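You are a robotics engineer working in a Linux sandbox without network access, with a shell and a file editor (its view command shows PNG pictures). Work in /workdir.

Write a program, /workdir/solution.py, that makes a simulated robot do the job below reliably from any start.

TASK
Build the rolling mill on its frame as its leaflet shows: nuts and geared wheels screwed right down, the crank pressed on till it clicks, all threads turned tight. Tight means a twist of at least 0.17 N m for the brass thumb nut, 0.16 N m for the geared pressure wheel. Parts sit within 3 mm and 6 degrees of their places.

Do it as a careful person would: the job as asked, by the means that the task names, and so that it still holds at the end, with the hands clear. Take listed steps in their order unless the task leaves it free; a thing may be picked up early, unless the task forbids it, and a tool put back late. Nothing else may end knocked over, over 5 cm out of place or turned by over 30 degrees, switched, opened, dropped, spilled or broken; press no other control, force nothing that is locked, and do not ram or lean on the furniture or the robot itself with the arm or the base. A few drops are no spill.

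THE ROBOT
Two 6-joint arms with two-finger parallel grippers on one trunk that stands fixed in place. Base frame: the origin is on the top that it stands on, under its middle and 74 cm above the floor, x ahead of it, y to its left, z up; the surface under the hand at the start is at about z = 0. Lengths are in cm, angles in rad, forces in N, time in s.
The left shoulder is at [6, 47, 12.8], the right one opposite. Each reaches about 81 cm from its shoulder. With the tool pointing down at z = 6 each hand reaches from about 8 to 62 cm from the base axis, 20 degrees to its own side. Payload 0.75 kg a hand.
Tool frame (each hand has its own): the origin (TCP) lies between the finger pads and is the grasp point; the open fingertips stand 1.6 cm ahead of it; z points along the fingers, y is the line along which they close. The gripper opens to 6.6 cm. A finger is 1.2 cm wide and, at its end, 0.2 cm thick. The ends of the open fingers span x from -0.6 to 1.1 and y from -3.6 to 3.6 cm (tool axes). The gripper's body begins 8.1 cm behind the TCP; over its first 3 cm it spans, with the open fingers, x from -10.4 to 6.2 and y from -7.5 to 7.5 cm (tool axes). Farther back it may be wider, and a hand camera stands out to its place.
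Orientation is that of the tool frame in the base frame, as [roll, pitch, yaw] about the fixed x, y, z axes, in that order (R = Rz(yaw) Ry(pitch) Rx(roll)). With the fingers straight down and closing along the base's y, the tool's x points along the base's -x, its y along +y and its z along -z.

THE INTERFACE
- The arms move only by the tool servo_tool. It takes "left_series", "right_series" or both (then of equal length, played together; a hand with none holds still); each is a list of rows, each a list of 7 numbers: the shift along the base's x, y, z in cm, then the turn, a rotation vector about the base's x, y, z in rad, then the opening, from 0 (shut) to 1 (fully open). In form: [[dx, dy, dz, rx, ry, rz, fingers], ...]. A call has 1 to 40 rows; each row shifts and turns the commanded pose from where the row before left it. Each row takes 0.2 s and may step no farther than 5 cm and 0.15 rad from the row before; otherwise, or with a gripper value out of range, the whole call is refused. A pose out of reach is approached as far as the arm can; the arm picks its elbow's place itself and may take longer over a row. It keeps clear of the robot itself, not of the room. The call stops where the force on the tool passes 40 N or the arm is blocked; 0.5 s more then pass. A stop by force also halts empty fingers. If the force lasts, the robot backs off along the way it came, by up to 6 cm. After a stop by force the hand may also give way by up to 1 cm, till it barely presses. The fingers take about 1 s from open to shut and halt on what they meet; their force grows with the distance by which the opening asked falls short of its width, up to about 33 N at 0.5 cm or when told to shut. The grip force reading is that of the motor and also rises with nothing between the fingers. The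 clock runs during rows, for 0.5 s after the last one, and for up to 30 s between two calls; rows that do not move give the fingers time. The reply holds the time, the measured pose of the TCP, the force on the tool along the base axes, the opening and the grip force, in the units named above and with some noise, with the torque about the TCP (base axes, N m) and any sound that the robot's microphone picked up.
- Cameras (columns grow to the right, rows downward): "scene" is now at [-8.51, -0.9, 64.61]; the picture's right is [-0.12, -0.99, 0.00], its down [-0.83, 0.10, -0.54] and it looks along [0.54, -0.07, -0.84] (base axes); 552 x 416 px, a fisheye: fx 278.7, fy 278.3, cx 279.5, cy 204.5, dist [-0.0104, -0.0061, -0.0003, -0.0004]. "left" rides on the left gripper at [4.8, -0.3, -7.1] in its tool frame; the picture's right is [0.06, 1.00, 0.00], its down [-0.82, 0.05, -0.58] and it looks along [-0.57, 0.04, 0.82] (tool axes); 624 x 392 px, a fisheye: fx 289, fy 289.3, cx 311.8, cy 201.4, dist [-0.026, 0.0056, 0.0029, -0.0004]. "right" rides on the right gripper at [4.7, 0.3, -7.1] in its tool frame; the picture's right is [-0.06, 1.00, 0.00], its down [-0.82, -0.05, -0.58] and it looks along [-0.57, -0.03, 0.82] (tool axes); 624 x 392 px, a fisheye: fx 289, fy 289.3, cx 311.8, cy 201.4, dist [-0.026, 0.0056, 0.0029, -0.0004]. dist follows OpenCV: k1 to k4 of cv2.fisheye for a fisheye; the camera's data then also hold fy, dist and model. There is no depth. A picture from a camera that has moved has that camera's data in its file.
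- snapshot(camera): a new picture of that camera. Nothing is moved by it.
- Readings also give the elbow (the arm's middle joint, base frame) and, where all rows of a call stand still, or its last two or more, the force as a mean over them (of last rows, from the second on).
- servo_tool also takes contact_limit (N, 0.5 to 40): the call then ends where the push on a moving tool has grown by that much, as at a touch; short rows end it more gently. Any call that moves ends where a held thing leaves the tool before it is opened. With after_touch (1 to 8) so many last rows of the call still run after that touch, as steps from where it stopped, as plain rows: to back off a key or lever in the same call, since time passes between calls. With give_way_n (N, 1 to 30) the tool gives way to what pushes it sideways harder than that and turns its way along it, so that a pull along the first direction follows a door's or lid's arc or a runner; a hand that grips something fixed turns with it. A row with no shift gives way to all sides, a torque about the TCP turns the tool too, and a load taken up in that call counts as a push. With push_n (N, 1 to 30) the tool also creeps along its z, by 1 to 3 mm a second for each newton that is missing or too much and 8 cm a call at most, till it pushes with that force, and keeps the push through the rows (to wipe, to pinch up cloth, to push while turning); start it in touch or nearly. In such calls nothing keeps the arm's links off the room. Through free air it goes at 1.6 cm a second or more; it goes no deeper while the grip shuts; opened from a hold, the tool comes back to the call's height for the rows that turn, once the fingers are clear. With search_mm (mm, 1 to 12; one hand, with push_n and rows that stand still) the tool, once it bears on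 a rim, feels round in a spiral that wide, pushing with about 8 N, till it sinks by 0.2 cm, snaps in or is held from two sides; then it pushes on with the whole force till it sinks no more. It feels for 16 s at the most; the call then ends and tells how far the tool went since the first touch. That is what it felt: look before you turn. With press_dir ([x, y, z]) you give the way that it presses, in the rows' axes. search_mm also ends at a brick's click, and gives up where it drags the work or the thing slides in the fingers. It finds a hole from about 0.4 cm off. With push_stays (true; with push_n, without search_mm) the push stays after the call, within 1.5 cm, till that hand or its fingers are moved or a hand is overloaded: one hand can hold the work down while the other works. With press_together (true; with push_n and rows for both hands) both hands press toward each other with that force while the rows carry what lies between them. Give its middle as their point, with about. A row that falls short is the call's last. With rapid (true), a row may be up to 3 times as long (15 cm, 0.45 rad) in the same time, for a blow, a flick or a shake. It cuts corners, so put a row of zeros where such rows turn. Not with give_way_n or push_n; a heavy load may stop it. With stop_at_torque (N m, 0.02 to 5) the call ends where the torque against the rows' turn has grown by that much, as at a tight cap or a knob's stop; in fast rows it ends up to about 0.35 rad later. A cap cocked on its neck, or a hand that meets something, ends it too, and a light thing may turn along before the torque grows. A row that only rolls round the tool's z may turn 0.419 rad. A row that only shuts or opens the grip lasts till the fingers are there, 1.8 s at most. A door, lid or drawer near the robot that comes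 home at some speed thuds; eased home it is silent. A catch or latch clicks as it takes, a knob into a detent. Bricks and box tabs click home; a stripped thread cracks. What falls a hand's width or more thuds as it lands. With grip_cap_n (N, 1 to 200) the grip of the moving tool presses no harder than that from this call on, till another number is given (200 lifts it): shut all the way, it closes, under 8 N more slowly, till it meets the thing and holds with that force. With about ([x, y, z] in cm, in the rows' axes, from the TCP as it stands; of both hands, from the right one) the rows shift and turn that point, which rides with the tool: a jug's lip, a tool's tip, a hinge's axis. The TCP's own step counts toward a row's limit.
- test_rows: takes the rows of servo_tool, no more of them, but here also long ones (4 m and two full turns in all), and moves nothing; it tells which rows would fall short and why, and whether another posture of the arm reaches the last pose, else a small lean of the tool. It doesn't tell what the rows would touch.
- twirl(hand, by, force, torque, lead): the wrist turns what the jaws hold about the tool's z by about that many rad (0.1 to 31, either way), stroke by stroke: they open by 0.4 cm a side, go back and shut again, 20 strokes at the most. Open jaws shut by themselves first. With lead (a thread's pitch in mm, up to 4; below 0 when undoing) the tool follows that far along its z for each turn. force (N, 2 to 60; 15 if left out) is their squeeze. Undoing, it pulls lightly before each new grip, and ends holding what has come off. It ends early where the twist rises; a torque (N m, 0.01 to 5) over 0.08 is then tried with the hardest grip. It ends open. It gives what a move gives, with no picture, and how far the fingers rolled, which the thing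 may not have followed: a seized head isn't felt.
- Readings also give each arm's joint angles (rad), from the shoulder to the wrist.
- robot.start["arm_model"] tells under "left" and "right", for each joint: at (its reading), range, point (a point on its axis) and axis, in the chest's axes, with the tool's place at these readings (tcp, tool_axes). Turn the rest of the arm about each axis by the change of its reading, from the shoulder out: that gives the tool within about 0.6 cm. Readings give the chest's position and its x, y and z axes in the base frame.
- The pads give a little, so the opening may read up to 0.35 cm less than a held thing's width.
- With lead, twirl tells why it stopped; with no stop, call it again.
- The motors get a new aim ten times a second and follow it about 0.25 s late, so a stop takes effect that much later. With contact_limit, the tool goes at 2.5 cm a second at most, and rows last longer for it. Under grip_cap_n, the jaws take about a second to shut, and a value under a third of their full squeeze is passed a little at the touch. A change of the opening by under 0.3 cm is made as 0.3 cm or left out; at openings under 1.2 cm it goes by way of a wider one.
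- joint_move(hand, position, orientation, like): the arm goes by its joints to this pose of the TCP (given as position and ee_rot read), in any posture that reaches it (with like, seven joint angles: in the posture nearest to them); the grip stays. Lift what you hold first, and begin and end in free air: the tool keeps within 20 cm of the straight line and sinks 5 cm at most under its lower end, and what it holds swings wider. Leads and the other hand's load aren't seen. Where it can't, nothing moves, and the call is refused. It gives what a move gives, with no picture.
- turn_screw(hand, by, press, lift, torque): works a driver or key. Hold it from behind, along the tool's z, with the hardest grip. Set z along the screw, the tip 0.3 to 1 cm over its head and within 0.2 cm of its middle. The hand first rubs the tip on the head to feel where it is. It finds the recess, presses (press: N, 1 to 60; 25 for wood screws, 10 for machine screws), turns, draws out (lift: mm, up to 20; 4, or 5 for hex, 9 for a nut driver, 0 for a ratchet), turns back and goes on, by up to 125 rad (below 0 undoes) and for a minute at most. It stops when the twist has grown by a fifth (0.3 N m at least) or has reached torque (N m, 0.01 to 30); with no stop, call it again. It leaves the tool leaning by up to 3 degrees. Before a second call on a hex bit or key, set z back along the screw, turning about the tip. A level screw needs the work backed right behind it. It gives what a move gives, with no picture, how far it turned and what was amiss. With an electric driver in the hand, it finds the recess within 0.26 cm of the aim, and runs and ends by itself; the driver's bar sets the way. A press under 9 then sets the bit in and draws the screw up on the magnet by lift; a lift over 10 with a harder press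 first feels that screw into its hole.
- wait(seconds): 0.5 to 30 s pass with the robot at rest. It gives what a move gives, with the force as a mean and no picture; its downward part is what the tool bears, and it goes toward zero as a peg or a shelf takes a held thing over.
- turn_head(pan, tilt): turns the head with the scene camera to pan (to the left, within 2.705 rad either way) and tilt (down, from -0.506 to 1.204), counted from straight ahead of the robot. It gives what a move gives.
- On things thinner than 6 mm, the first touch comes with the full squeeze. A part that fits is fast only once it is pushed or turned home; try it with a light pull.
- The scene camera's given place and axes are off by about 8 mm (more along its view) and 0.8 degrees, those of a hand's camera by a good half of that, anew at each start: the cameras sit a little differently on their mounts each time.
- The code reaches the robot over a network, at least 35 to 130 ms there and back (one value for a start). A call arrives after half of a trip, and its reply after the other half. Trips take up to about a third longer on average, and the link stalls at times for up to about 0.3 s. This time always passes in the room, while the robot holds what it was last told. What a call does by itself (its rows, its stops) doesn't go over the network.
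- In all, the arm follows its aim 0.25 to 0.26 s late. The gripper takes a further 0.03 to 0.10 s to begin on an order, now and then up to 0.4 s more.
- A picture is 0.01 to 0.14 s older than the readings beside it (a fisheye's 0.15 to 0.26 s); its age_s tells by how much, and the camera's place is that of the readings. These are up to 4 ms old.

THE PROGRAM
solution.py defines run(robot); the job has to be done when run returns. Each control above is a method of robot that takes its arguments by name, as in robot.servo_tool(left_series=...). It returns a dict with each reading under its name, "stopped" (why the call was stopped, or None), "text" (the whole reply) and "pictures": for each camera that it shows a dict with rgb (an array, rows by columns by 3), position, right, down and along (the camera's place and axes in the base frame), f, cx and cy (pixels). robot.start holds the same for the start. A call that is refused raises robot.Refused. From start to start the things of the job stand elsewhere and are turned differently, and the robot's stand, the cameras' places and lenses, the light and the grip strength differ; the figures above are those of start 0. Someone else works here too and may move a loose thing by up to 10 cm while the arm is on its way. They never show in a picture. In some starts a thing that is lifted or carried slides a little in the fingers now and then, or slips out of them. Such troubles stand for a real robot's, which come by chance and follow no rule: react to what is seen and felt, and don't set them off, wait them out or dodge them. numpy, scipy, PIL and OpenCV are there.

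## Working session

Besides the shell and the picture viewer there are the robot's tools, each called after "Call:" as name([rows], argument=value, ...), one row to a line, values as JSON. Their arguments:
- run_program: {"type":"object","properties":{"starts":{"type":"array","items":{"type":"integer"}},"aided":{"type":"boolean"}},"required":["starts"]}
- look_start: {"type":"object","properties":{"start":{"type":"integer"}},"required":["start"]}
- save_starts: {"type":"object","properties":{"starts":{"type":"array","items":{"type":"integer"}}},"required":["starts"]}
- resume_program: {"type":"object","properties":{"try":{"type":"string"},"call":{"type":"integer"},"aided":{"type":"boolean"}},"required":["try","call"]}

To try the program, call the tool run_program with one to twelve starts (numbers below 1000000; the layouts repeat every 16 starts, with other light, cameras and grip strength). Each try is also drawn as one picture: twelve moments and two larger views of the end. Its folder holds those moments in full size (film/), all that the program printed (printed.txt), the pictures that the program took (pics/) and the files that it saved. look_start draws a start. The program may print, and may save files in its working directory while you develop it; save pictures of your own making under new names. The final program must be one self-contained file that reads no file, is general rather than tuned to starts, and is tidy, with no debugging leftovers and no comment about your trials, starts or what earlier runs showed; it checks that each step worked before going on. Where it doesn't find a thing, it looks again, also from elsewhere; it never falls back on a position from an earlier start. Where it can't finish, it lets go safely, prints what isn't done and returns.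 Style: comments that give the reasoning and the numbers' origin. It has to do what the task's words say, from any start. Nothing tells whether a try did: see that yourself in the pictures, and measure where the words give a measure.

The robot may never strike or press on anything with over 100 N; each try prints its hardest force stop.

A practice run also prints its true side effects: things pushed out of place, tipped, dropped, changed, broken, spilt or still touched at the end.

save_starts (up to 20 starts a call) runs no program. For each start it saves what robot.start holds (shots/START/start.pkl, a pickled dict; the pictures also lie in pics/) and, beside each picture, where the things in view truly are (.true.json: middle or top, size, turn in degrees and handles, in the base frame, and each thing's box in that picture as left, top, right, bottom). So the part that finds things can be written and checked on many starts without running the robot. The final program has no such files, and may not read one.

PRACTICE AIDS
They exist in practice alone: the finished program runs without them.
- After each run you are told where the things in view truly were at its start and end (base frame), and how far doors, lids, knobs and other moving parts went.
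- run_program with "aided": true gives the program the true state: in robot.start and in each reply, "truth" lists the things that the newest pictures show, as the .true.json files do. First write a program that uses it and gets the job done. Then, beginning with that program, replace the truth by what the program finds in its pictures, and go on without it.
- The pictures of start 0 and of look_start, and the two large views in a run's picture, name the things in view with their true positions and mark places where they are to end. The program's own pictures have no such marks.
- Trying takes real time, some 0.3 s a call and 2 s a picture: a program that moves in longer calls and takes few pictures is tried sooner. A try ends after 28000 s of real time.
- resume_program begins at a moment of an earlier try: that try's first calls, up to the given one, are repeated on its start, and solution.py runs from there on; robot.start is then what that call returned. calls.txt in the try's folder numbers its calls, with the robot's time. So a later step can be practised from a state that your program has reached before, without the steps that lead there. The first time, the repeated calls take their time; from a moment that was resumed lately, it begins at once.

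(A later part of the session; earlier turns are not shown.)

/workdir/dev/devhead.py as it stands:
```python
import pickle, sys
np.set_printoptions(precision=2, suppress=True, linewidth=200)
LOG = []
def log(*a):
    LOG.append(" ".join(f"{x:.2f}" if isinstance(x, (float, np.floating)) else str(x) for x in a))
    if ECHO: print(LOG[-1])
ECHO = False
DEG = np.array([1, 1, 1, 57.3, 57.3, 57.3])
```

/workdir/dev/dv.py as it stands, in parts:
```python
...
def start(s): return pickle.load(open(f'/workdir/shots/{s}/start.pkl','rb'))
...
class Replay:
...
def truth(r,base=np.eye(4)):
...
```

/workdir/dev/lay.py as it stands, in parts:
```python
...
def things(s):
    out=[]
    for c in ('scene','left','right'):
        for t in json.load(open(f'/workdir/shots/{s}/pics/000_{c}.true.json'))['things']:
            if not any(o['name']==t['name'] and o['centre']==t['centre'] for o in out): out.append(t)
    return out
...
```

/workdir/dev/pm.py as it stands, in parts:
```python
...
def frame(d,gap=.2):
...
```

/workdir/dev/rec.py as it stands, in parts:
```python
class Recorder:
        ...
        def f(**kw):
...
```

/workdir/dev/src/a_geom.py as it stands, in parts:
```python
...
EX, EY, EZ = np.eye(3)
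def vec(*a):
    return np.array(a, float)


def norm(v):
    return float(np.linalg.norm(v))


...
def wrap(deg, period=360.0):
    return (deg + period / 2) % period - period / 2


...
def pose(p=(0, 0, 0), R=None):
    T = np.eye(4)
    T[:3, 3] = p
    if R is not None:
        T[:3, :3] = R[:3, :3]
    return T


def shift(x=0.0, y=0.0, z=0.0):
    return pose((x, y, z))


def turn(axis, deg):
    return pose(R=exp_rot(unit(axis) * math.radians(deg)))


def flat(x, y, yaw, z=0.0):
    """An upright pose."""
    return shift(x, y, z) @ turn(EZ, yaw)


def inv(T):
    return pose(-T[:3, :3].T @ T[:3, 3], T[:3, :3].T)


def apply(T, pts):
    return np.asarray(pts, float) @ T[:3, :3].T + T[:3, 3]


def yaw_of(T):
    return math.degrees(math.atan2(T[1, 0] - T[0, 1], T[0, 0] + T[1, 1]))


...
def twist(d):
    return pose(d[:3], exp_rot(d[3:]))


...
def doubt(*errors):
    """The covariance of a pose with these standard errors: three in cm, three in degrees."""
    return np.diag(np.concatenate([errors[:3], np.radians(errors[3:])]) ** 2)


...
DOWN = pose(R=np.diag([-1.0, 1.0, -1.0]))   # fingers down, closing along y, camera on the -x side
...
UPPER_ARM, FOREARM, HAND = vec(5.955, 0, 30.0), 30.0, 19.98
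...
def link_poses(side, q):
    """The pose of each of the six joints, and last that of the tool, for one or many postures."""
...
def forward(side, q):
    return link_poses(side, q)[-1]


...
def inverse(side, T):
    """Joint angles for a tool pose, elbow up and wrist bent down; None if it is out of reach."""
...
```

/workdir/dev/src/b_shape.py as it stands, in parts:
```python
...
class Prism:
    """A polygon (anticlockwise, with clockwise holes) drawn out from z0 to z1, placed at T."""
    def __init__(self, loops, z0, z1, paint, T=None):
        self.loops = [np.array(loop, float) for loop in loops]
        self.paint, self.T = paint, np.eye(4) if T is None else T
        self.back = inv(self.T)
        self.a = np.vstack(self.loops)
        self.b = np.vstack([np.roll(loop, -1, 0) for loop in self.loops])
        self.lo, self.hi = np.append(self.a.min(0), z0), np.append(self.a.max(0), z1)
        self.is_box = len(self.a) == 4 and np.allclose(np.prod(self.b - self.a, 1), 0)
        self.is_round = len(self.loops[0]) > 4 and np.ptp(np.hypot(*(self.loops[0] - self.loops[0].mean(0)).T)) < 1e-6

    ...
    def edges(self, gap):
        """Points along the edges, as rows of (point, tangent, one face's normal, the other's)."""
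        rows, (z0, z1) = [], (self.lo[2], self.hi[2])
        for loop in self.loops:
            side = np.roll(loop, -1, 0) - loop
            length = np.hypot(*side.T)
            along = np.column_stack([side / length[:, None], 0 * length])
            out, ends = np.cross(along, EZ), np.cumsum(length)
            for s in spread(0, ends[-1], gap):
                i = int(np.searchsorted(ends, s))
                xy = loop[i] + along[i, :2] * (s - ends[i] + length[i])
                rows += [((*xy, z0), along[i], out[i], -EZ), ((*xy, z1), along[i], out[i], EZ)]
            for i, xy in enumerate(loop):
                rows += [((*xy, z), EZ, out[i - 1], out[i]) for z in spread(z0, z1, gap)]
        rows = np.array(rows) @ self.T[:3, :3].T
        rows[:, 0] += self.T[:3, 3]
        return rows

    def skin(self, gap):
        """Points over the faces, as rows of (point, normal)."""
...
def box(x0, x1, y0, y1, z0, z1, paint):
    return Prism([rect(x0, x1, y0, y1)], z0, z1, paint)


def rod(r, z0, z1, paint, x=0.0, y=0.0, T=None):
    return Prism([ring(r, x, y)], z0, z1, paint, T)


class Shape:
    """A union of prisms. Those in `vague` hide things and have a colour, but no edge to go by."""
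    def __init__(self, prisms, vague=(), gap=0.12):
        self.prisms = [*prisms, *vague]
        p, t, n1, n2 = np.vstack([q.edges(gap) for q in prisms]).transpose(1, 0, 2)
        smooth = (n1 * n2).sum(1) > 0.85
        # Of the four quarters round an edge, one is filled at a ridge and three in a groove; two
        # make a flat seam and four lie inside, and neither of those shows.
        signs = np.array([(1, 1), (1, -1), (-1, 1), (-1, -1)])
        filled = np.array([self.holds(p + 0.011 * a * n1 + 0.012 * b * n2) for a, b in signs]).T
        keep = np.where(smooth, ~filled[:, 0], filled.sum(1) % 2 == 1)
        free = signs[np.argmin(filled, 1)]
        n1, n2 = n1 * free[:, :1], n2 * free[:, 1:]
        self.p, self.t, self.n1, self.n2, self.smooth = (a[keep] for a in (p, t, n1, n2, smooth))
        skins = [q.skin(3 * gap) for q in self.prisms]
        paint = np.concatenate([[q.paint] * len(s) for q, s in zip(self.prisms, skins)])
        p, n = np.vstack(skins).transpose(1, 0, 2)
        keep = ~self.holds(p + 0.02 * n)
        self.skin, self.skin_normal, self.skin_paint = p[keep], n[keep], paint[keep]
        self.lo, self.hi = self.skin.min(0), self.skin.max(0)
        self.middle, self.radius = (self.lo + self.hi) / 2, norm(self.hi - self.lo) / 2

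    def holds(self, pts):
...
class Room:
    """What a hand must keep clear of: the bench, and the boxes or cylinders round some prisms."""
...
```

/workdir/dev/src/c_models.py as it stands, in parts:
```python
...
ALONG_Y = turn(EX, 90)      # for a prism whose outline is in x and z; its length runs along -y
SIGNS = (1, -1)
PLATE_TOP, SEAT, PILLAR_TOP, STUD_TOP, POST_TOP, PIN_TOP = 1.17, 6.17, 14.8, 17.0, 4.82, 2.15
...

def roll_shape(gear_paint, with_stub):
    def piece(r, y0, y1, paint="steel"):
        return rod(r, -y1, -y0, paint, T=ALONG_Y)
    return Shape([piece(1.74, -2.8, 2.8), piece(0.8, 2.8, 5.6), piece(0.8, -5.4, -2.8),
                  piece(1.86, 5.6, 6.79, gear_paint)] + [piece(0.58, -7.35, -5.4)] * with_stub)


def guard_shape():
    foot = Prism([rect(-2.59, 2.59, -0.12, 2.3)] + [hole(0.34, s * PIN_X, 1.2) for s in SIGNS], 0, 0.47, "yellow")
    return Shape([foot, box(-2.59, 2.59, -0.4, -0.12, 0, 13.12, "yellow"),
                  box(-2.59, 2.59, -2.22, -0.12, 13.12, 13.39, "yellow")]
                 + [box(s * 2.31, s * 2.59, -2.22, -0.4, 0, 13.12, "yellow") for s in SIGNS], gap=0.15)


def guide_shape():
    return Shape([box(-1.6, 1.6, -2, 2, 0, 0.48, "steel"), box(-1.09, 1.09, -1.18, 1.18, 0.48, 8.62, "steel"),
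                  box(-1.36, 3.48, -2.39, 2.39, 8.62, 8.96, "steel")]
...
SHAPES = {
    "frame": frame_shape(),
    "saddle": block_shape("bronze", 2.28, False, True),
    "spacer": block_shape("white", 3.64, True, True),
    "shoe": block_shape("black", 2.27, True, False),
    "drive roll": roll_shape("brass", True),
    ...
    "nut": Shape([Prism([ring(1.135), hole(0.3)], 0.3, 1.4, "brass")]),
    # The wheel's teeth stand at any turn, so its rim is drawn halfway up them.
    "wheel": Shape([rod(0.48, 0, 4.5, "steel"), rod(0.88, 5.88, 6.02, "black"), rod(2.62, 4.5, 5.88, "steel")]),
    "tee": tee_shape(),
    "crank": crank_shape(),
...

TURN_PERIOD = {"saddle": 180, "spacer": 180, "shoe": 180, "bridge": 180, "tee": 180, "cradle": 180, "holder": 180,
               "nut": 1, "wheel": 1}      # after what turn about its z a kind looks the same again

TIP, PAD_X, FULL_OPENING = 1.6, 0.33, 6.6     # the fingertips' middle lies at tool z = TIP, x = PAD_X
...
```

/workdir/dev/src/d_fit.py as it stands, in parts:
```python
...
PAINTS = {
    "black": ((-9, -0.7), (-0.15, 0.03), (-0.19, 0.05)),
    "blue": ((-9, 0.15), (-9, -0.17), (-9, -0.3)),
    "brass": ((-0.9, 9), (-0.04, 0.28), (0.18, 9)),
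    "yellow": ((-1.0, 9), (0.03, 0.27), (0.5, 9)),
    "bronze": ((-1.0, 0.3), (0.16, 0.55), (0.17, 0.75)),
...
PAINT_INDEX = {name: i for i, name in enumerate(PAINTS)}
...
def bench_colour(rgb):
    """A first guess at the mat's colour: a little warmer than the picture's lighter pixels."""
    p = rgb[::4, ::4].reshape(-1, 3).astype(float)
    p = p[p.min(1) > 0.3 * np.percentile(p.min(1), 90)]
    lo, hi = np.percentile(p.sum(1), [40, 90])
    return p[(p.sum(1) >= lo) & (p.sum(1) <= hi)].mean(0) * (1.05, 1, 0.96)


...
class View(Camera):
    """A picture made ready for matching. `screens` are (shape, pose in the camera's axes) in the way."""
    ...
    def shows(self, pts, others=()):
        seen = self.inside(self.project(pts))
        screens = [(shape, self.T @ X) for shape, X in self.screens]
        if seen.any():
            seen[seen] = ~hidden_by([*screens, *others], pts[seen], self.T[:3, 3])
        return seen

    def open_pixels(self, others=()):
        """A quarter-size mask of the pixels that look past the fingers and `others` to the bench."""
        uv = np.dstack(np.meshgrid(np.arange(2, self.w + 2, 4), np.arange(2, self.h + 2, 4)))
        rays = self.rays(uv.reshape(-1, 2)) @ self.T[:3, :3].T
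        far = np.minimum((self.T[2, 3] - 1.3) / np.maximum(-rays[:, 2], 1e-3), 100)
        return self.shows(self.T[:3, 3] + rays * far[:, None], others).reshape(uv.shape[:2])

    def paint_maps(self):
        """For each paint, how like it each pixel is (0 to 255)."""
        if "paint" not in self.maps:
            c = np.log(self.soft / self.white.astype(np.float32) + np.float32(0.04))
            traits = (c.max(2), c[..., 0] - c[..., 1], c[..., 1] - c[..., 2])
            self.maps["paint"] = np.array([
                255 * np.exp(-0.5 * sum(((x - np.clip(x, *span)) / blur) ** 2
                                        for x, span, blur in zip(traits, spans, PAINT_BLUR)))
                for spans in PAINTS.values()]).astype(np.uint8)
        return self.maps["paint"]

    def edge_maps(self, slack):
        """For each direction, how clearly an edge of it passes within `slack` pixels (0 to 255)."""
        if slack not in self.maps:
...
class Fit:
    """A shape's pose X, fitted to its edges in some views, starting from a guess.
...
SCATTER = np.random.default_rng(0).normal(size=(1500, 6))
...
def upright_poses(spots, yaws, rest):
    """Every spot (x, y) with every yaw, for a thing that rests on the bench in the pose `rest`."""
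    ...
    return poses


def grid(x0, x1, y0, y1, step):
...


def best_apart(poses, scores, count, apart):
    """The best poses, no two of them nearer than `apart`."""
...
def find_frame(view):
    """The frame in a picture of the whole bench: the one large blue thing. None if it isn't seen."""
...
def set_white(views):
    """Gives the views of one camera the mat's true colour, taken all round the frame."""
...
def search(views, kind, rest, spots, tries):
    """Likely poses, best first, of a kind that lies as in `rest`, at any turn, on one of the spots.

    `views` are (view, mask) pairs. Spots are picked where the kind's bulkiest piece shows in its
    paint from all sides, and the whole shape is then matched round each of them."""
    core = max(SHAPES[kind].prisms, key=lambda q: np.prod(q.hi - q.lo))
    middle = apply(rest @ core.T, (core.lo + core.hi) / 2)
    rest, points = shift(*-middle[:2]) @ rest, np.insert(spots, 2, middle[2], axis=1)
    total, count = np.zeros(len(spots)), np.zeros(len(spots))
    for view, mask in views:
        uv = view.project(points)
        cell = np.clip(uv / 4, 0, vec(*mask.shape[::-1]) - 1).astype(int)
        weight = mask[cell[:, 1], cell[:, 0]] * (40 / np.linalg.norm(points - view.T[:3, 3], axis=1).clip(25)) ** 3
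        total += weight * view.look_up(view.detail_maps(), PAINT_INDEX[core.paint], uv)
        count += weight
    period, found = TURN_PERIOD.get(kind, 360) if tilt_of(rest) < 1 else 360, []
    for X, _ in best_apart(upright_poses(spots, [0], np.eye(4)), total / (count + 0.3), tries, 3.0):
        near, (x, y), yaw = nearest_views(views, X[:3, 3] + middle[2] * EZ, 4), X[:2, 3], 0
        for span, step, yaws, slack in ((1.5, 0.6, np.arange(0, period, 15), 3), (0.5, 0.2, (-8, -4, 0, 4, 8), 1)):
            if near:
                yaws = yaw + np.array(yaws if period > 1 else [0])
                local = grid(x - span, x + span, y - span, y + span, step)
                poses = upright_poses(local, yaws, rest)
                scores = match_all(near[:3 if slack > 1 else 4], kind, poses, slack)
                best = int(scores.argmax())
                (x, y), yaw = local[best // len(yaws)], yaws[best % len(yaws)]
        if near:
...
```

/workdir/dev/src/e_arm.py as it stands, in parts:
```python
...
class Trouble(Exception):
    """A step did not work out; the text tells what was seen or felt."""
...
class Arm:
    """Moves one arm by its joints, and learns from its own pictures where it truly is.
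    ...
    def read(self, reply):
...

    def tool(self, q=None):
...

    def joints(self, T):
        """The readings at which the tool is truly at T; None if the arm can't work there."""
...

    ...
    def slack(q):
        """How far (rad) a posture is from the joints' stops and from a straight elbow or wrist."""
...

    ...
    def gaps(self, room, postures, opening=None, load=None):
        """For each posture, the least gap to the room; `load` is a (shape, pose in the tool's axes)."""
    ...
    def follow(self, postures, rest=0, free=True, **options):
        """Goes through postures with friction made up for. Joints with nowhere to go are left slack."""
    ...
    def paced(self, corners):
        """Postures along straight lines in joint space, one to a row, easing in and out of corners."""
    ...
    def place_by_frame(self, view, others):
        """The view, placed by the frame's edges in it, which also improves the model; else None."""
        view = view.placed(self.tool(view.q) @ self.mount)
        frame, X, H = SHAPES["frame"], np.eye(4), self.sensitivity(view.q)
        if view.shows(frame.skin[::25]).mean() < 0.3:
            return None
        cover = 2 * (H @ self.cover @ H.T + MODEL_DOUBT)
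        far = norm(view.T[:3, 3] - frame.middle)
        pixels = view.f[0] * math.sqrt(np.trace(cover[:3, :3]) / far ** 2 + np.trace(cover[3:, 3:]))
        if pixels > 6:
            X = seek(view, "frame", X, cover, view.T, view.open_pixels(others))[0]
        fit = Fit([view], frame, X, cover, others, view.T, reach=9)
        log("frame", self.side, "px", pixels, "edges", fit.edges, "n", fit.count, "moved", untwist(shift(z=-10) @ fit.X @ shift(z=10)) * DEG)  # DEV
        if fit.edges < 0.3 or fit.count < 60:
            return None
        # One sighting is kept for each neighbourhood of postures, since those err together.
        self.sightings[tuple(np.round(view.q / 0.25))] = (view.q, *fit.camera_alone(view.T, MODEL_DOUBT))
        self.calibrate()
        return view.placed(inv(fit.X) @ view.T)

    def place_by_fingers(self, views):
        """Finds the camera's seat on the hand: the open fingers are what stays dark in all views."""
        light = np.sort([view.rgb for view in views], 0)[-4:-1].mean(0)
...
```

View /workdir/pics/a.png

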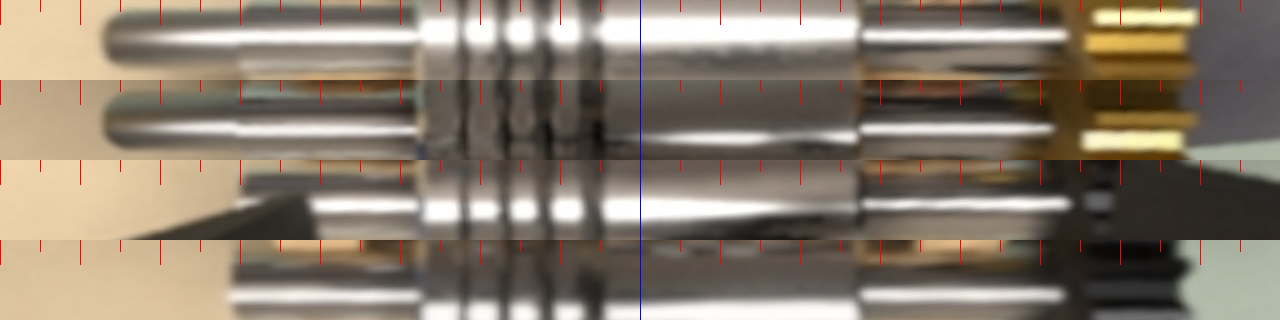

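```bash
cd /workdir/dev; python - <<'E'
s=open('src/c_models.py').read()
a=s.index("def roll_shape");b=s.index("def guard_shape")
s=s[:a]+'''def roll_shape(gear_paint, with_stub):
    """A barrel with four wire grooves, its two journals, its gear and perhaps the crank's stub."""
    def piece(r, y0, y1, paint="steel"):
        return rod(r, -y1, -y0, paint, T=ALONG_Y)
    lands = [piece(1.74, *span) for span in ((-0.48, 2.78), (-1.1, -0.73), (-1.62, -1.3), (-2.15, -1.79), (-2.78, -2.27))]
    return Shape(lands + [piece(0.8, 2.78, 5.6), piece(0.8, -5.4, -2.78), piece(1.9, 5.6, 6.79, gear_paint)]
                 + [piece(0.58, -7.35, -5.4)] * with_stub, vague=[piece(1.68, -2.3, -0.4)])


def wheel_shape():
    tooth = ((2.53, -0.24, 0), (2.83, -0.11, 0), (2.83, 0.11, 0), (2.53, 0.24, 0))
    rim = np.vstack([apply(turn(EZ, 360 * k / 22), tooth)[:, :2] for k in range(22)])
    return Shape([rod(0.48, 0, 4.47, "steel"), rod(0.88, 5.86, 6.0, "black"), Prism([rim], 4.47, 5.86, "steel")])


'''+s[b:]
a=s.index("    # The wheel's teeth");b=s.index('    "tee": tee_shape')
s=s[:a]+'    "wheel": wheel_shape(),\n'+s[b:]
s=s.replace('"nut": 1, "wheel": 1}','"nut": 1, "wheel": 360 / 22}')
s=s.replace('''TURN_PERIOD =''','''IN_CRADLE = {"cradle": np.eye(4), "drive roll": shift(-3.3, 0, 2.74), "top roll": shift(3.3, 0, 2.74)}
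SHAPES["rolls"] = Shape([Prism(q.loops, q.lo[2], q.hi[2], q.paint, X @ q.T)
                         for kind, X in IN_CRADLE.items() for q in SHAPES[kind].prisms], gap=0.25)
SHAPES["rolls"].core = next(q for q in SHAPES["rolls"].prisms if q.paint == "brass")
TURN_PERIOD =''')
open('src/c_models.py','w').write(s)

s=open('src/b_shape.py').read()
s=s.replace('''        self.is_round = len(self.loops[0]) > 4 and np.ptp(np.hypot(*(self.loops[0] - self.loops[0].mean(0)).T)) < 1e-6''','''        radii = np.hypot(*(self.loops[0] - self.loops[0].mean(0)).T)
        self.is_round = len(radii) > 4 and radii.min() > 0.85 * radii.max()''')
s=s.replace('''            for i, xy in enumerate(loop):
                rows +=''','''            for i, xy in enumerate(loop if len(loop) < 40 else []):     # a gear's teeth blur together
                rows +=''')
s=s.replace('''        self.lo, self.hi = self.skin.min(0), self.skin.max(0)
''','''        self.lo, self.hi = self.skin.min(0), self.skin.max(0)
        self.core = max(self.prisms, key=lambda q: np.prod(q.hi - q.lo))
''')
open('src/b_shape.py','w').write(s)

s=open('src/d_fit.py').read()
s=s.replace("    core = max(SHAPES[kind].prisms, key=lambda q: np.prod(q.hi - q.lo))\n","    core = SHAPES[kind].core\n")
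s=s.replace('''                for spans in PAINTS.values()]).astype(np.uint8)
''','''                for spans in PAINTS.values()]).astype(np.uint8)
            for name in ("brass", "bronze", "steel", "white"):      # glare hides a bright paint's hue
                layer = self.maps["paint"][PAINT_INDEX[name]]
                layer[(self.soft[..., 0] > 245) & (traits[0] > 0.2) & (layer < 180)] = 180
''')
s=s.replace("        for span, step, yaws, slack in ((1.5, 0.6, np.arange(0, period, 15), 3),","        for span, step, yaws, slack in ((2.1 if large else 1.5, 0.6, np.arange(0, period, 12 if large else 15), 3),")
s=s.replace("    for X, _ in best_apart(upright_poses(spots, [0]","    large = SHAPES[kind].radius > 5\n    for X, _ in best_apart(upright_poses(spots, [0]")
open('src/d_fit.py','w').write(s)

s=open('src/e_arm.py').read()
s=s.replace('''        view = view.placed(self.tool(view.q) @ self.mount)
        frame, X, H''','''        self.base = twist(self.errors[:6]) @ self.told_base
        view = view.placed(self.tool(view.q) @ self.mount)
        frame, X, H''')
s=s.replace('''        self.calibrate()
        return view.placed(inv(fit.X) @ view.T)
''','''        self.calibrate()
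        view = view.placed(inv(fit.X) @ view.T)
        self.base = view.T @ inv(self.tool(view.q) @ self.mount) @ self.base     # exact for moves from here
        return view
''')
open('src/e_arm.py','w').write(s)
E
cat > src/f_cell.py <<'E'
from e_arm import *  # DEV
# ------------------------------------------------------------------------------------------------
# The workplace: what lies where, and how an arm gets about in it.
# ------------------------------------------------------------------------------------------------
# What is looked for: how many there are, at what height they stand, and the least quality of a fit
# that counts as a find (wrong places reach about 0.15).  Plain, bright things are looked for last,
# when the places of all others can be left out.
KIT = {"guard": (1, 0, 0.25), "tee": (1, 2.78, 0.25), "bridge": (1, 0, 0.22), "crank": (1, 0, 0.2),
       "rolls": (1, 0, 0.17), "holder": (1, 0, 0.27), "shoe": (2, 0, 0.2), "spacer": (2, 0, 0.2),
       "saddle": (2, 0, 0.2), "nut": (2, 0, 0.3), "wheel": (2, 0.2, 0.17), "guide": (1, 0, 0.2)}

# Room that the hands keep out of: the leaflet, which leans back behind the mat, and the next job
# along the bench, with its own leaflet and the small things in front of it.
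KEEP_OUT = [([box(0, 9, -21.5, 21, 0, 31, None)], shift(20.3) @ turn(EY, 31)),
            ([box(-8, 16, -53, -41, 0, 27, None), box(19, 45, -90, -45, 0, 28, None),
              box(-16, 5, -60, -35, 0, 4, None)], np.eye(4))]
ROBOT_FEET = [rod(6.5, 0, 8, None, -2, 0), rod(5, 0, 70, None, -3.5, 0)] + [rod(10, 0, 9, None, 6, s * 47) for s in SIGNS]

# The left hand's first pictures (the right hand's are mirrored): the point looked at, the bearing of
# the look, the fingers' lean out of the vertical, and the distance.  The close ones are for the frame.
SURVEY = [((-3, 24, 0), -90, 5, 38), ((-15, 12, 0), -125, 5, 37), ((0, 0, 8), -100, 15, 26), ((0, 0, 8), -55, 38, 30),
          ((5, 10, 0), -15, 12, 38), ((14, 22, 0), -65, 0, 37), ((12, 2, 0), -100, 5, 38)]
VIEW_CHANGES = sorted(itertools.product((0, 10, -10, 20, 30, 40), (0, 20, -20, 45, -45, 80, -80), (1, 1.15, 1.35, 1.7)),
                      key=lambda c: (c[0] / 15) ** 2 + (c[1] / 35) ** 2 + (c[2] - 1) ** 2 * 25)
TRAVEL_GAP = 2.2        # the tool strays up to about 1.2 cm from its path at speed


class Thing:
    """Something on the bench at X (None: not known). In a hand, `hold` is its pose in the tool's axes."""

    def __init__(self, kind, X=None):
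        self.kind, self.shape, self.X, self.hold, self.fitted = kind, SHAPES[kind], X, None, False

    @property
    def middle(self):
        return apply(self.X, self.shape.middle)


class Cell:
    def __init__(self, robot):
        self.robot = robot
        picture = robot.start["pictures"]["scene"]
        fit = find_frame(View(picture, bench_colour(picture["rgb"])))
        if fit is None:
            raise Trouble("the mill's frame is not to be seen")
        self.base = inv(flat(*fit.X[:2, 3], yaw_of(fit.X)))
        self.arms = [Arm(robot, side, self.base) for side in ("left", "right")]
        self.things = [Thing("frame", np.eye(4))] + [Thing(kind) for kind in IN_CRADLE] + [
            Thing(kind) for kind, (count, _, _) in KIT.items() for _ in range(count) if kind != "rolls"]
        self.parked = set()

    def placed(self, *but):
        """(shape, pose) of all known things but those."""
        return [(t.shape, t.X) for t in self.things if t.X is not None and t not in but]

    def room(self, *but, beside=None, more=()):
        """What there is to keep clear of, without those things; with the arm `beside`, if given."""
        placed = [(shape.prisms, X) for shape, X in self.placed(*but)] + KEEP_OUT + [(ROBOT_FEET, self.base), *more]
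        if beside:
            links = link_poses(beside.side, beside.q + beside.zeros)
            placed += [([box(-10.4, 6.2, -7.5, 7.5, -22, TIP, None)], beside.base @ links[6]),
                       ([box(-4, 4, -4, 4, -3, FOREARM + 3, None)], beside.base @ links[2])]
        return Room(placed)

    def other(self, arm):
        return self.arms[arm is self.arms[0]]

    # ---- getting about ----

    def go(self, arm, goal, more=()):
        """Takes an arm to a posture by the quickest of a set of ways that keeps clear of everything."""
        if self.other(arm) not in self.parked and not np.array_equal(goal, self.rest_posture(arm)):
            self.park(self.other(arm), more)
        self.parked.discard(arm)
        room, load = self.room(arm.held, beside=self.other(arm), more=more), arm.held and (arm.held.shape, arm.held.hold)
        ends = np.array([arm.q, goal])
        end_gaps, end_places = arm.gaps(room, ends, load=load), forward(arm.side, ends)[:, :3, 3]

        def is_clear(corners):
            for a, b in zip([arm.q, *corners], corners):
                postures = np.linspace(a, b, 3 + int(np.abs((b - a) * (45, 45, 35, 20, 20, 10)).max() / 1.5))
                way = np.linalg.norm(forward(arm.side, postures)[:, None, :3, 3] - end_places, axis=2)
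                need = np.minimum((end_gaps + 0.3 * way).min(1), TRAVEL_GAP) - 0.25
                if (arm.gaps(room, postures, load=load) < need).any():
                    return False
            return True

        def length(corners):
            return np.linalg.norm(np.diff([arm.q, *corners], axis=0) * (3, 3, 2, 1.5, 1.5, 1), axis=1).sum() + 0.25 * len(corners)

        def vias(q):
            return [[]] + [[arm.raised(q, up)] for up in (4, 9, 15, 22)]

        middles = [[]] + [[arm.raised(ends.mean(0), up)] for up in (6, 14, 24)]
        ways = [a + m + b + [goal] for a in vias(arm.q) for m in middles for b in vias(goal)]
        detours = [[arm.raised(arm.q, 5), arm.raised(ends.mean(0), 12) + 0.3 * d, arm.raised(goal, 5), goal] for d in SCATTER[:150]]
        for corners in sorted(ways, key=length) + sorted(detours, key=length):
            if all(arm.slack(q) > -0.1 for q in corners) and is_clear(corners):
                log("go", arm.side, len(corners), arm.tool(goal)[:3, 3])  # DEV
                return self.move(arm, arm.paced(corners))
        raise Trouble(f"the {arm.side} arm has no clear way")

    def move(self, arm, postures, **options):
        """A move through free air, which nothing ought to stop."""
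        reply = arm.follow(postures, **options)
        if arm.held:
            arm.held.X = arm.tool() @ arm.held.hold
        if reply["stopped"]:
            raise Trouble(f"the {arm.side} arm was stopped: {reply['stopped']}")

    @staticmethod
    def rest_posture(arm):
        return inverse(arm.side, shift(26, 38 * arm.sign, 33) @ turn(EZ, -50 * arm.sign) @ turn(EY, -8) @ DOWN)

    def park(self, arm, more=()):
        if arm not in self.parked:
            self.go(arm, self.rest_posture(arm), more)
            self.parked.add(arm)

    # ---- looking ----

    def look(self, arm):
        """A new picture from a hand, placed by the frame where enough of that shows."""
        if arm.held:
            arm.held.X = arm.tool() @ arm.held.hold
        view = arm.picture()
        view = arm.place_by_frame(view, self.placed(self.things[0])) or view.placed(arm.tool() @ arm.mount)
        SEEN.append((len(self.robot.calls) - 1, view.T, arm.mount, arm.width))  # DEV
        return view

    def aim(self, arm, target, bearing, lean, distance, more=()):
        """Brings a hand's camera to look at a point, as nearly in that way as it can; False if not."""
        room = self.room(arm.held, more=more)
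        for more_lean, aside, farther in VIEW_CHANGES:
            R = turn(EZ, bearing + aside) @ turn(EY, -lean - more_lean) @ DOWN
            # The point is put 15 degrees off the picture's middle, away from the fingers.
            q = arm.joints(pose(target - apply(R @ arm.mount, distance * farther * vec(0, -0.26, 0.97))) @ R)
            if q is not None and arm.gaps(room, q)[0] > TRAVEL_GAP + 0.3:
                self.go(arm, q, more)
                return True
        return False

    def free_spots(self, spots, but=()):
        """Those of the spots where a loose thing could stand."""
        points = np.insert(spots, 2, 0.9, axis=1)
        on_bench = (apply(inv(self.base), points)[:, 0] > -8) & (spots[:, 0] < 34)
        return spots[on_bench & (self.room(*but).gaps(points) > 0.85)]

    def survey(self):
        """Pictures from all round with each hand, to calibrate the arms and to find the parts."""
        unknown = [([box(-60, 60, -80, 80, 0, STUD_TOP, None)], np.eye(4))]     # nothing loose is taller
        views = []
        for arm in self.arms[::-1]:
            own = []
            for (x, y, z), bearing, lean, distance in SURVEY:
                if self.aim(arm, vec(x, y * arm.sign, z), bearing * arm.sign, lean, distance, unknown):
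                    own.append(arm.picture())
            views += self.calibrate(arm, own)
        self.find_parts(views)
        for x, y in itertools.product((-22, 14), (26, 0, -26)):
            arm = self.arms[y + inv(self.base)[1, 3] < 0]
            if any(t.X is None for t in self.things) and self.aim(arm, vec(x, y, 0), -60 * arm.sign, -10, 33, unknown):
                views.append(self.look(arm))
                self.find_parts(views)

    @staticmethod
    def calibrate(arm, views):
        arm.white = set_white(views)
        arm.place_by_fingers(views)
        for view in sorted(views, key=lambda v: norm(v.T[:3, 3])):
            arm.place_by_frame(view, ())
        views = [arm.place_by_frame(view, ()) or view.placed(arm.tool(view.q) @ arm.mount) for view in views]
        if len(arm.sightings) < 4:
            raise Trouble(f"the {arm.side} camera can't make out the frame")
        arm.white = set_white(views)
        return views

    def find_parts(self, views):
        """Looks in the views for each thing whose place is not known, standing as it was laid out."""
        masked = [(view, view.open_pixels([(SHAPES["frame"], np.eye(4))])) for view in views]
        for kind, (_, height, least) in KIT.items():
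            pieces = IN_CRADLE if kind == "rolls" else {kind: np.eye(4)}
            if all(t.X is not None for t in self.things if t.kind in pieces):
                continue
            holder = [t for t in self.things if t.kind == "holder" and height > 0]
            spots = self.free_spots(grid(-38, 34, -42, 50, 0.6), holder)
            guesses = search(masked, kind, shift(z=height), spots, 16 if kind in ("wheel", "guide") else 9)[:4]
            fits = [Fit(near, SHAPES[kind], X, doubt(0.5, 0.5, 0.3 if kind == "wheel" else 0.1, 0.2, 0.2, 5), self.placed())
                    for _, X, near in guesses]
            log("find", kind, *(f"{g[0]:.2f}/{f.quality:.2f}({f.X[0, 3]:.0f},{f.X[1, 3]:.0f})" for g, f in zip(guesses, fits)))  # DEV
            for fit in sorted(fits, key=lambda f: -f.quality):
                twice = any(norm(t.X[:2, 3] - fit.X[:2, 3]) < 2.2 for t in self.things if t.kind == kind and t.X is not None)
                for piece, X in pieces.items():
                    missing = [t for t in self.things if t.kind == piece and t.X is None]
                    if missing and fit.quality > least and not twice:
                        missing[0].X = fit.X @ X


E
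echo 'SEEN = []' >> devhead.py
cat > t21.py <<'E'
from dv import *
import a_geom
for st in (0,3,4,14):
    R=Replay(7,st);c=Cell(R);V=[];a_geom.ECHO=False;t=time.time()
    for arm in c.arms: V+=c.calibrate(arm,[R.view(arm,i) for s,i,q in R.d['views'] if s==arm.side])
    a_geom.ECHO=True;print('start',st,time.time()-t)
    c.find_parts(V);print(time.time()-t)
    b=inv(c.arms[0].base)[1,3]
    for k,X in truth(R.start,shift(-32,-round((b-3)/10)*10-3)):
        e=min([(norm(t.X[:3,3]-X[:3,3]),abs(wrap(yaw_of(t.X)-yaw_of(X),TURN_PERIOD.get(k,360)))) for t in c.things if t.kind==k and t.X is not None]+[(99,0)])
        if e[0]>.25 or (e[1]>2 and k!='wheel'): print('BAD',k,X[:3,3],e)
E
python t21.py
```

```text
start 0 4.66248893737793
find guard 0.67/0.50(-18,3) 0.66/0.51(-18,3) 0.54/0.33(-17,6) 0.28/0.19(-18,3)
find tee 0.59/0.52(15,-17) 0.42/0.49(15,-17) 0.34/0.48(15,-17) 0.28/0.06(-2,47)
find bridge 0.61/0.45(13,4) 0.36/0.46(13,4) 0.16/0.04(16,6) 0.16/0.04(9,2)
find crank 0.54/0.42(4,-25) 0.25/0.12(4,-25) 0.22/0.15(4,-25) 0.21/0.07(5,-24)
find rolls 0.41/0.23(-8,27) 0.29/0.10(-8,29) 0.19/0.05(22,-16) 0.19/0.05(23,-12)
find holder 0.55/0.54(15,-17) 0.53/0.54(15,-17) 0.53/0.54(15,-17) 0.32/0.21(16,-11)
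find shoe 0.60/0.45(2,-18) 0.55/0.38(3,14) 0.47/0.43(3,14) 0.29/0.11(-21,36)
find spacer 0.63/0.39(8,32) 0.58/0.36(11,23) 0.51/0.36(11,23) 0.28/0.13(-21,-7)
find saddle 0.44/0.23(24,26) 0.43/0.23(24,26) 0.39/0.27(-26,10) 0.39/0.27(-26,10)
find nut 0.69/0.61(-13,-10) 0.60/0.52(-5,-16) 0.46/0.18(-2,48) 0.46/0.17(-2,48)
find wheel 0.39/0.28(23,-27) 0.26/0.28(23,-27) 0.24/0.38(11,-8) 0.23/0.11(11,-7)
find guide 0.32/0.11(21,19) 0.30/0.10(20,-19) 0.29/0.09(36,-12) 0.28/0.08(21,15)
21.373306035995483
BAD guide [-21.22  -7.29   0.03] (99, 0)
start 3 3.9732861518859863
find guard 0.70/0.59(-22,-1) 0.69/0.60(-22,-1) 0.49/0.59(-22,-1) 0.16/0.09(-25,4)
find tee 0.67/0.51(14,-21) 0.29/0.07(1,46) 0.28/0.07(0,46) 0.25/0.05(0,44)
find bridge 0.59/0.51(-2,-18) 0.35/0.52(-2,-18) 0.22/0.48(-2,-18) 0.16/0.07(-5,-12)
find crank 0.56/0.43(2,-27) 0.38/0.39(2,-27) 0.20/0.07(2,-25) 0.16/0.05(1,-32)
find rolls 0.45/0.27(-18,16) 0.21/0.05(-20,16) 0.19/0.05(19,-15) 0.19/0.05(21,-16)
find holder 0.53/0.48(13,-21) 0.51/0.48(13,-21) 0.50/0.48(13,-21) 0.40/0.29(13,-16)
find shoe 0.61/0.44(4,22) 0.61/0.44(4,22) 0.60/0.41(-23,30) 0.39/0.16(-24,45)
find spacer 0.62/0.36(-5,31) 0.54/0.36(8,3) 0.34/0.10(20,9) 0.33/0.11(21,18)
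find saddle 0.64/0.49(11,9) 0.64/0.49(11,9) 0.56/0.37(-6,21) 0.56/0.37(-6,21)
find nut 0.71/0.64(-13,-8) 0.50/0.16(-2,48) 0.49/0.18(-2,48) 0.43/0.42(-9,-26)
find wheel 0.41/0.32(14,-28) 0.41/0.32(14,-28) 0.34/0.31(12,-5) 0.33/0.35(12,-5)
find guide 0.61/0.42(-20,-22) 0.35/0.14(21,18) 0.33/0.09(21,8) 0.32/0.15(21,10)
17.108245849609375
start 4 4.199021339416504
find guard 0.31/0.20(26,-34) 0.19/0.09(25,-34) 0.17/0.06(-1,50) 0.13/0.03(-2,51)
find tee 0.62/0.40(14,-21) 0.28/0.13(13,-21) 0.26/0.06(-2,45) 0.26/0.06(-2,45)
find bridge 0.61/0.49(-7,-28) 0.38/0.46(-7,-28) 0.22/0.15(-7,-28) 0.17/0.06(-5,-32)
find crank 0.61/0.42(7,-23) 0.26/0.11(8,-24) 0.19/0.06(7,-17) 0.18/0.08(7,-21)
find rolls 0.46/0.28(3,23) 0.46/0.27(3,23) 0.19/0.05(17,-14) 0.19/0.04(18,-18)
find holder 0.62/0.50(14,-21) 0.59/0.56(14,-21) 0.54/0.48(14,-21) 0.47/0.35(14,-19)
find shoe 0.67/0.50(-13,2) 0.65/0.50(-13,2) 0.61/0.40(1,-14) 0.60/0.40(1,-14)
find spacer 0.57/0.39(12,37) 0.57/0.34(-10,24) 0.34/0.13(21,21) 0.33/0.11(21,8)
find saddle 0.64/0.47(15,7) 0.61/0.40(12,-2) 0.28/0.19(15,8) 0.27/0.38(12,-2)
find nut 0.64/0.47(-18,-10) 0.63/0.55(-14,-5) 0.46/0.16(-2,48) 0.46/0.16(-2,48)
find wheel 0.36/0.28(13,-9) 0.32/0.28(13,-9) 0.27/0.28(13,-9) 0.25/0.07(34,24)
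find guide 0.36/0.12(21,13) 0.36/0.12(26,21) 0.35/0.17(22,16) 0.34/0.12(21,12)
17.096176624298096
BAD guard [ 26.94 -33.31   0.  ] (99, 0)
BAD guide [-24.67 -27.06   0.03] (99, 0)
BAD wheel [ 22.1 -24.2   0. ] (17.352307137546745, 5.148467198842683)
start 14 4.591705560684204
find guard 0.70/0.47(6,-18) 0.63/0.47(6,-18) 0.44/0.47(6,-18) 0.42/0.34(4,-19)
find tee 0.59/0.50(15,-23) 0.49/0.48(15,-23) 0.26/0.03(10,-17) 0.24/0.07(-2,45)
find bridge 0.64/0.47(-27,-3) 0.21/0.16(-28,-3) 0.18/0.06(-26,-3) 0.17/0.07(-28,-6)
find crank 0.63/0.41(6,-31) 0.28/0.41(6,-31) 0.26/0.11(6,-31) 0.24/0.41(6,-31)
find rolls 0.43/0.21(-5,27) 0.20/0.07(18,-28) 0.17/0.05(21,-17) 0.15/0.04(18,-27)
find holder 0.44/0.61(15,-23) 0.43/0.65(15,-23) 0.34/0.32(15,-28) 0.30/0.48(15,-25)
find shoe 0.59/0.35(11,20) 0.55/0.32(11,20) 0.51/0.23(-29,10) 0.28/0.09(-37,28)
find spacer 0.60/0.41(9,9) 0.57/0.35(8,28) 0.39/0.35(8,28) 0.32/0.15(9,8)
find saddle 0.62/0.40(15,4) 0.60/0.38(15,4) 0.42/0.20(25,29) 0.41/0.20(25,29)
find nut 0.60/0.54(-13,-15) 0.59/0.49(-16,-4) 0.42/0.15(1,47) 0.42/0.14(-2,48)
find wheel 0.37/0.25(18,-32) 0.33/0.24(13,-8) 0.29/0.08(31,-16) 0.27/0.07(35,22)
find guide 0.36/0.11(31,-18) 0.32/0.10(21,11) 0.29/0.09(22,8) 0.28/0.08(33,-7)
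17.473692178726196
BAD guide [ -6.36 -26.97   0.03] (99, 0)
```

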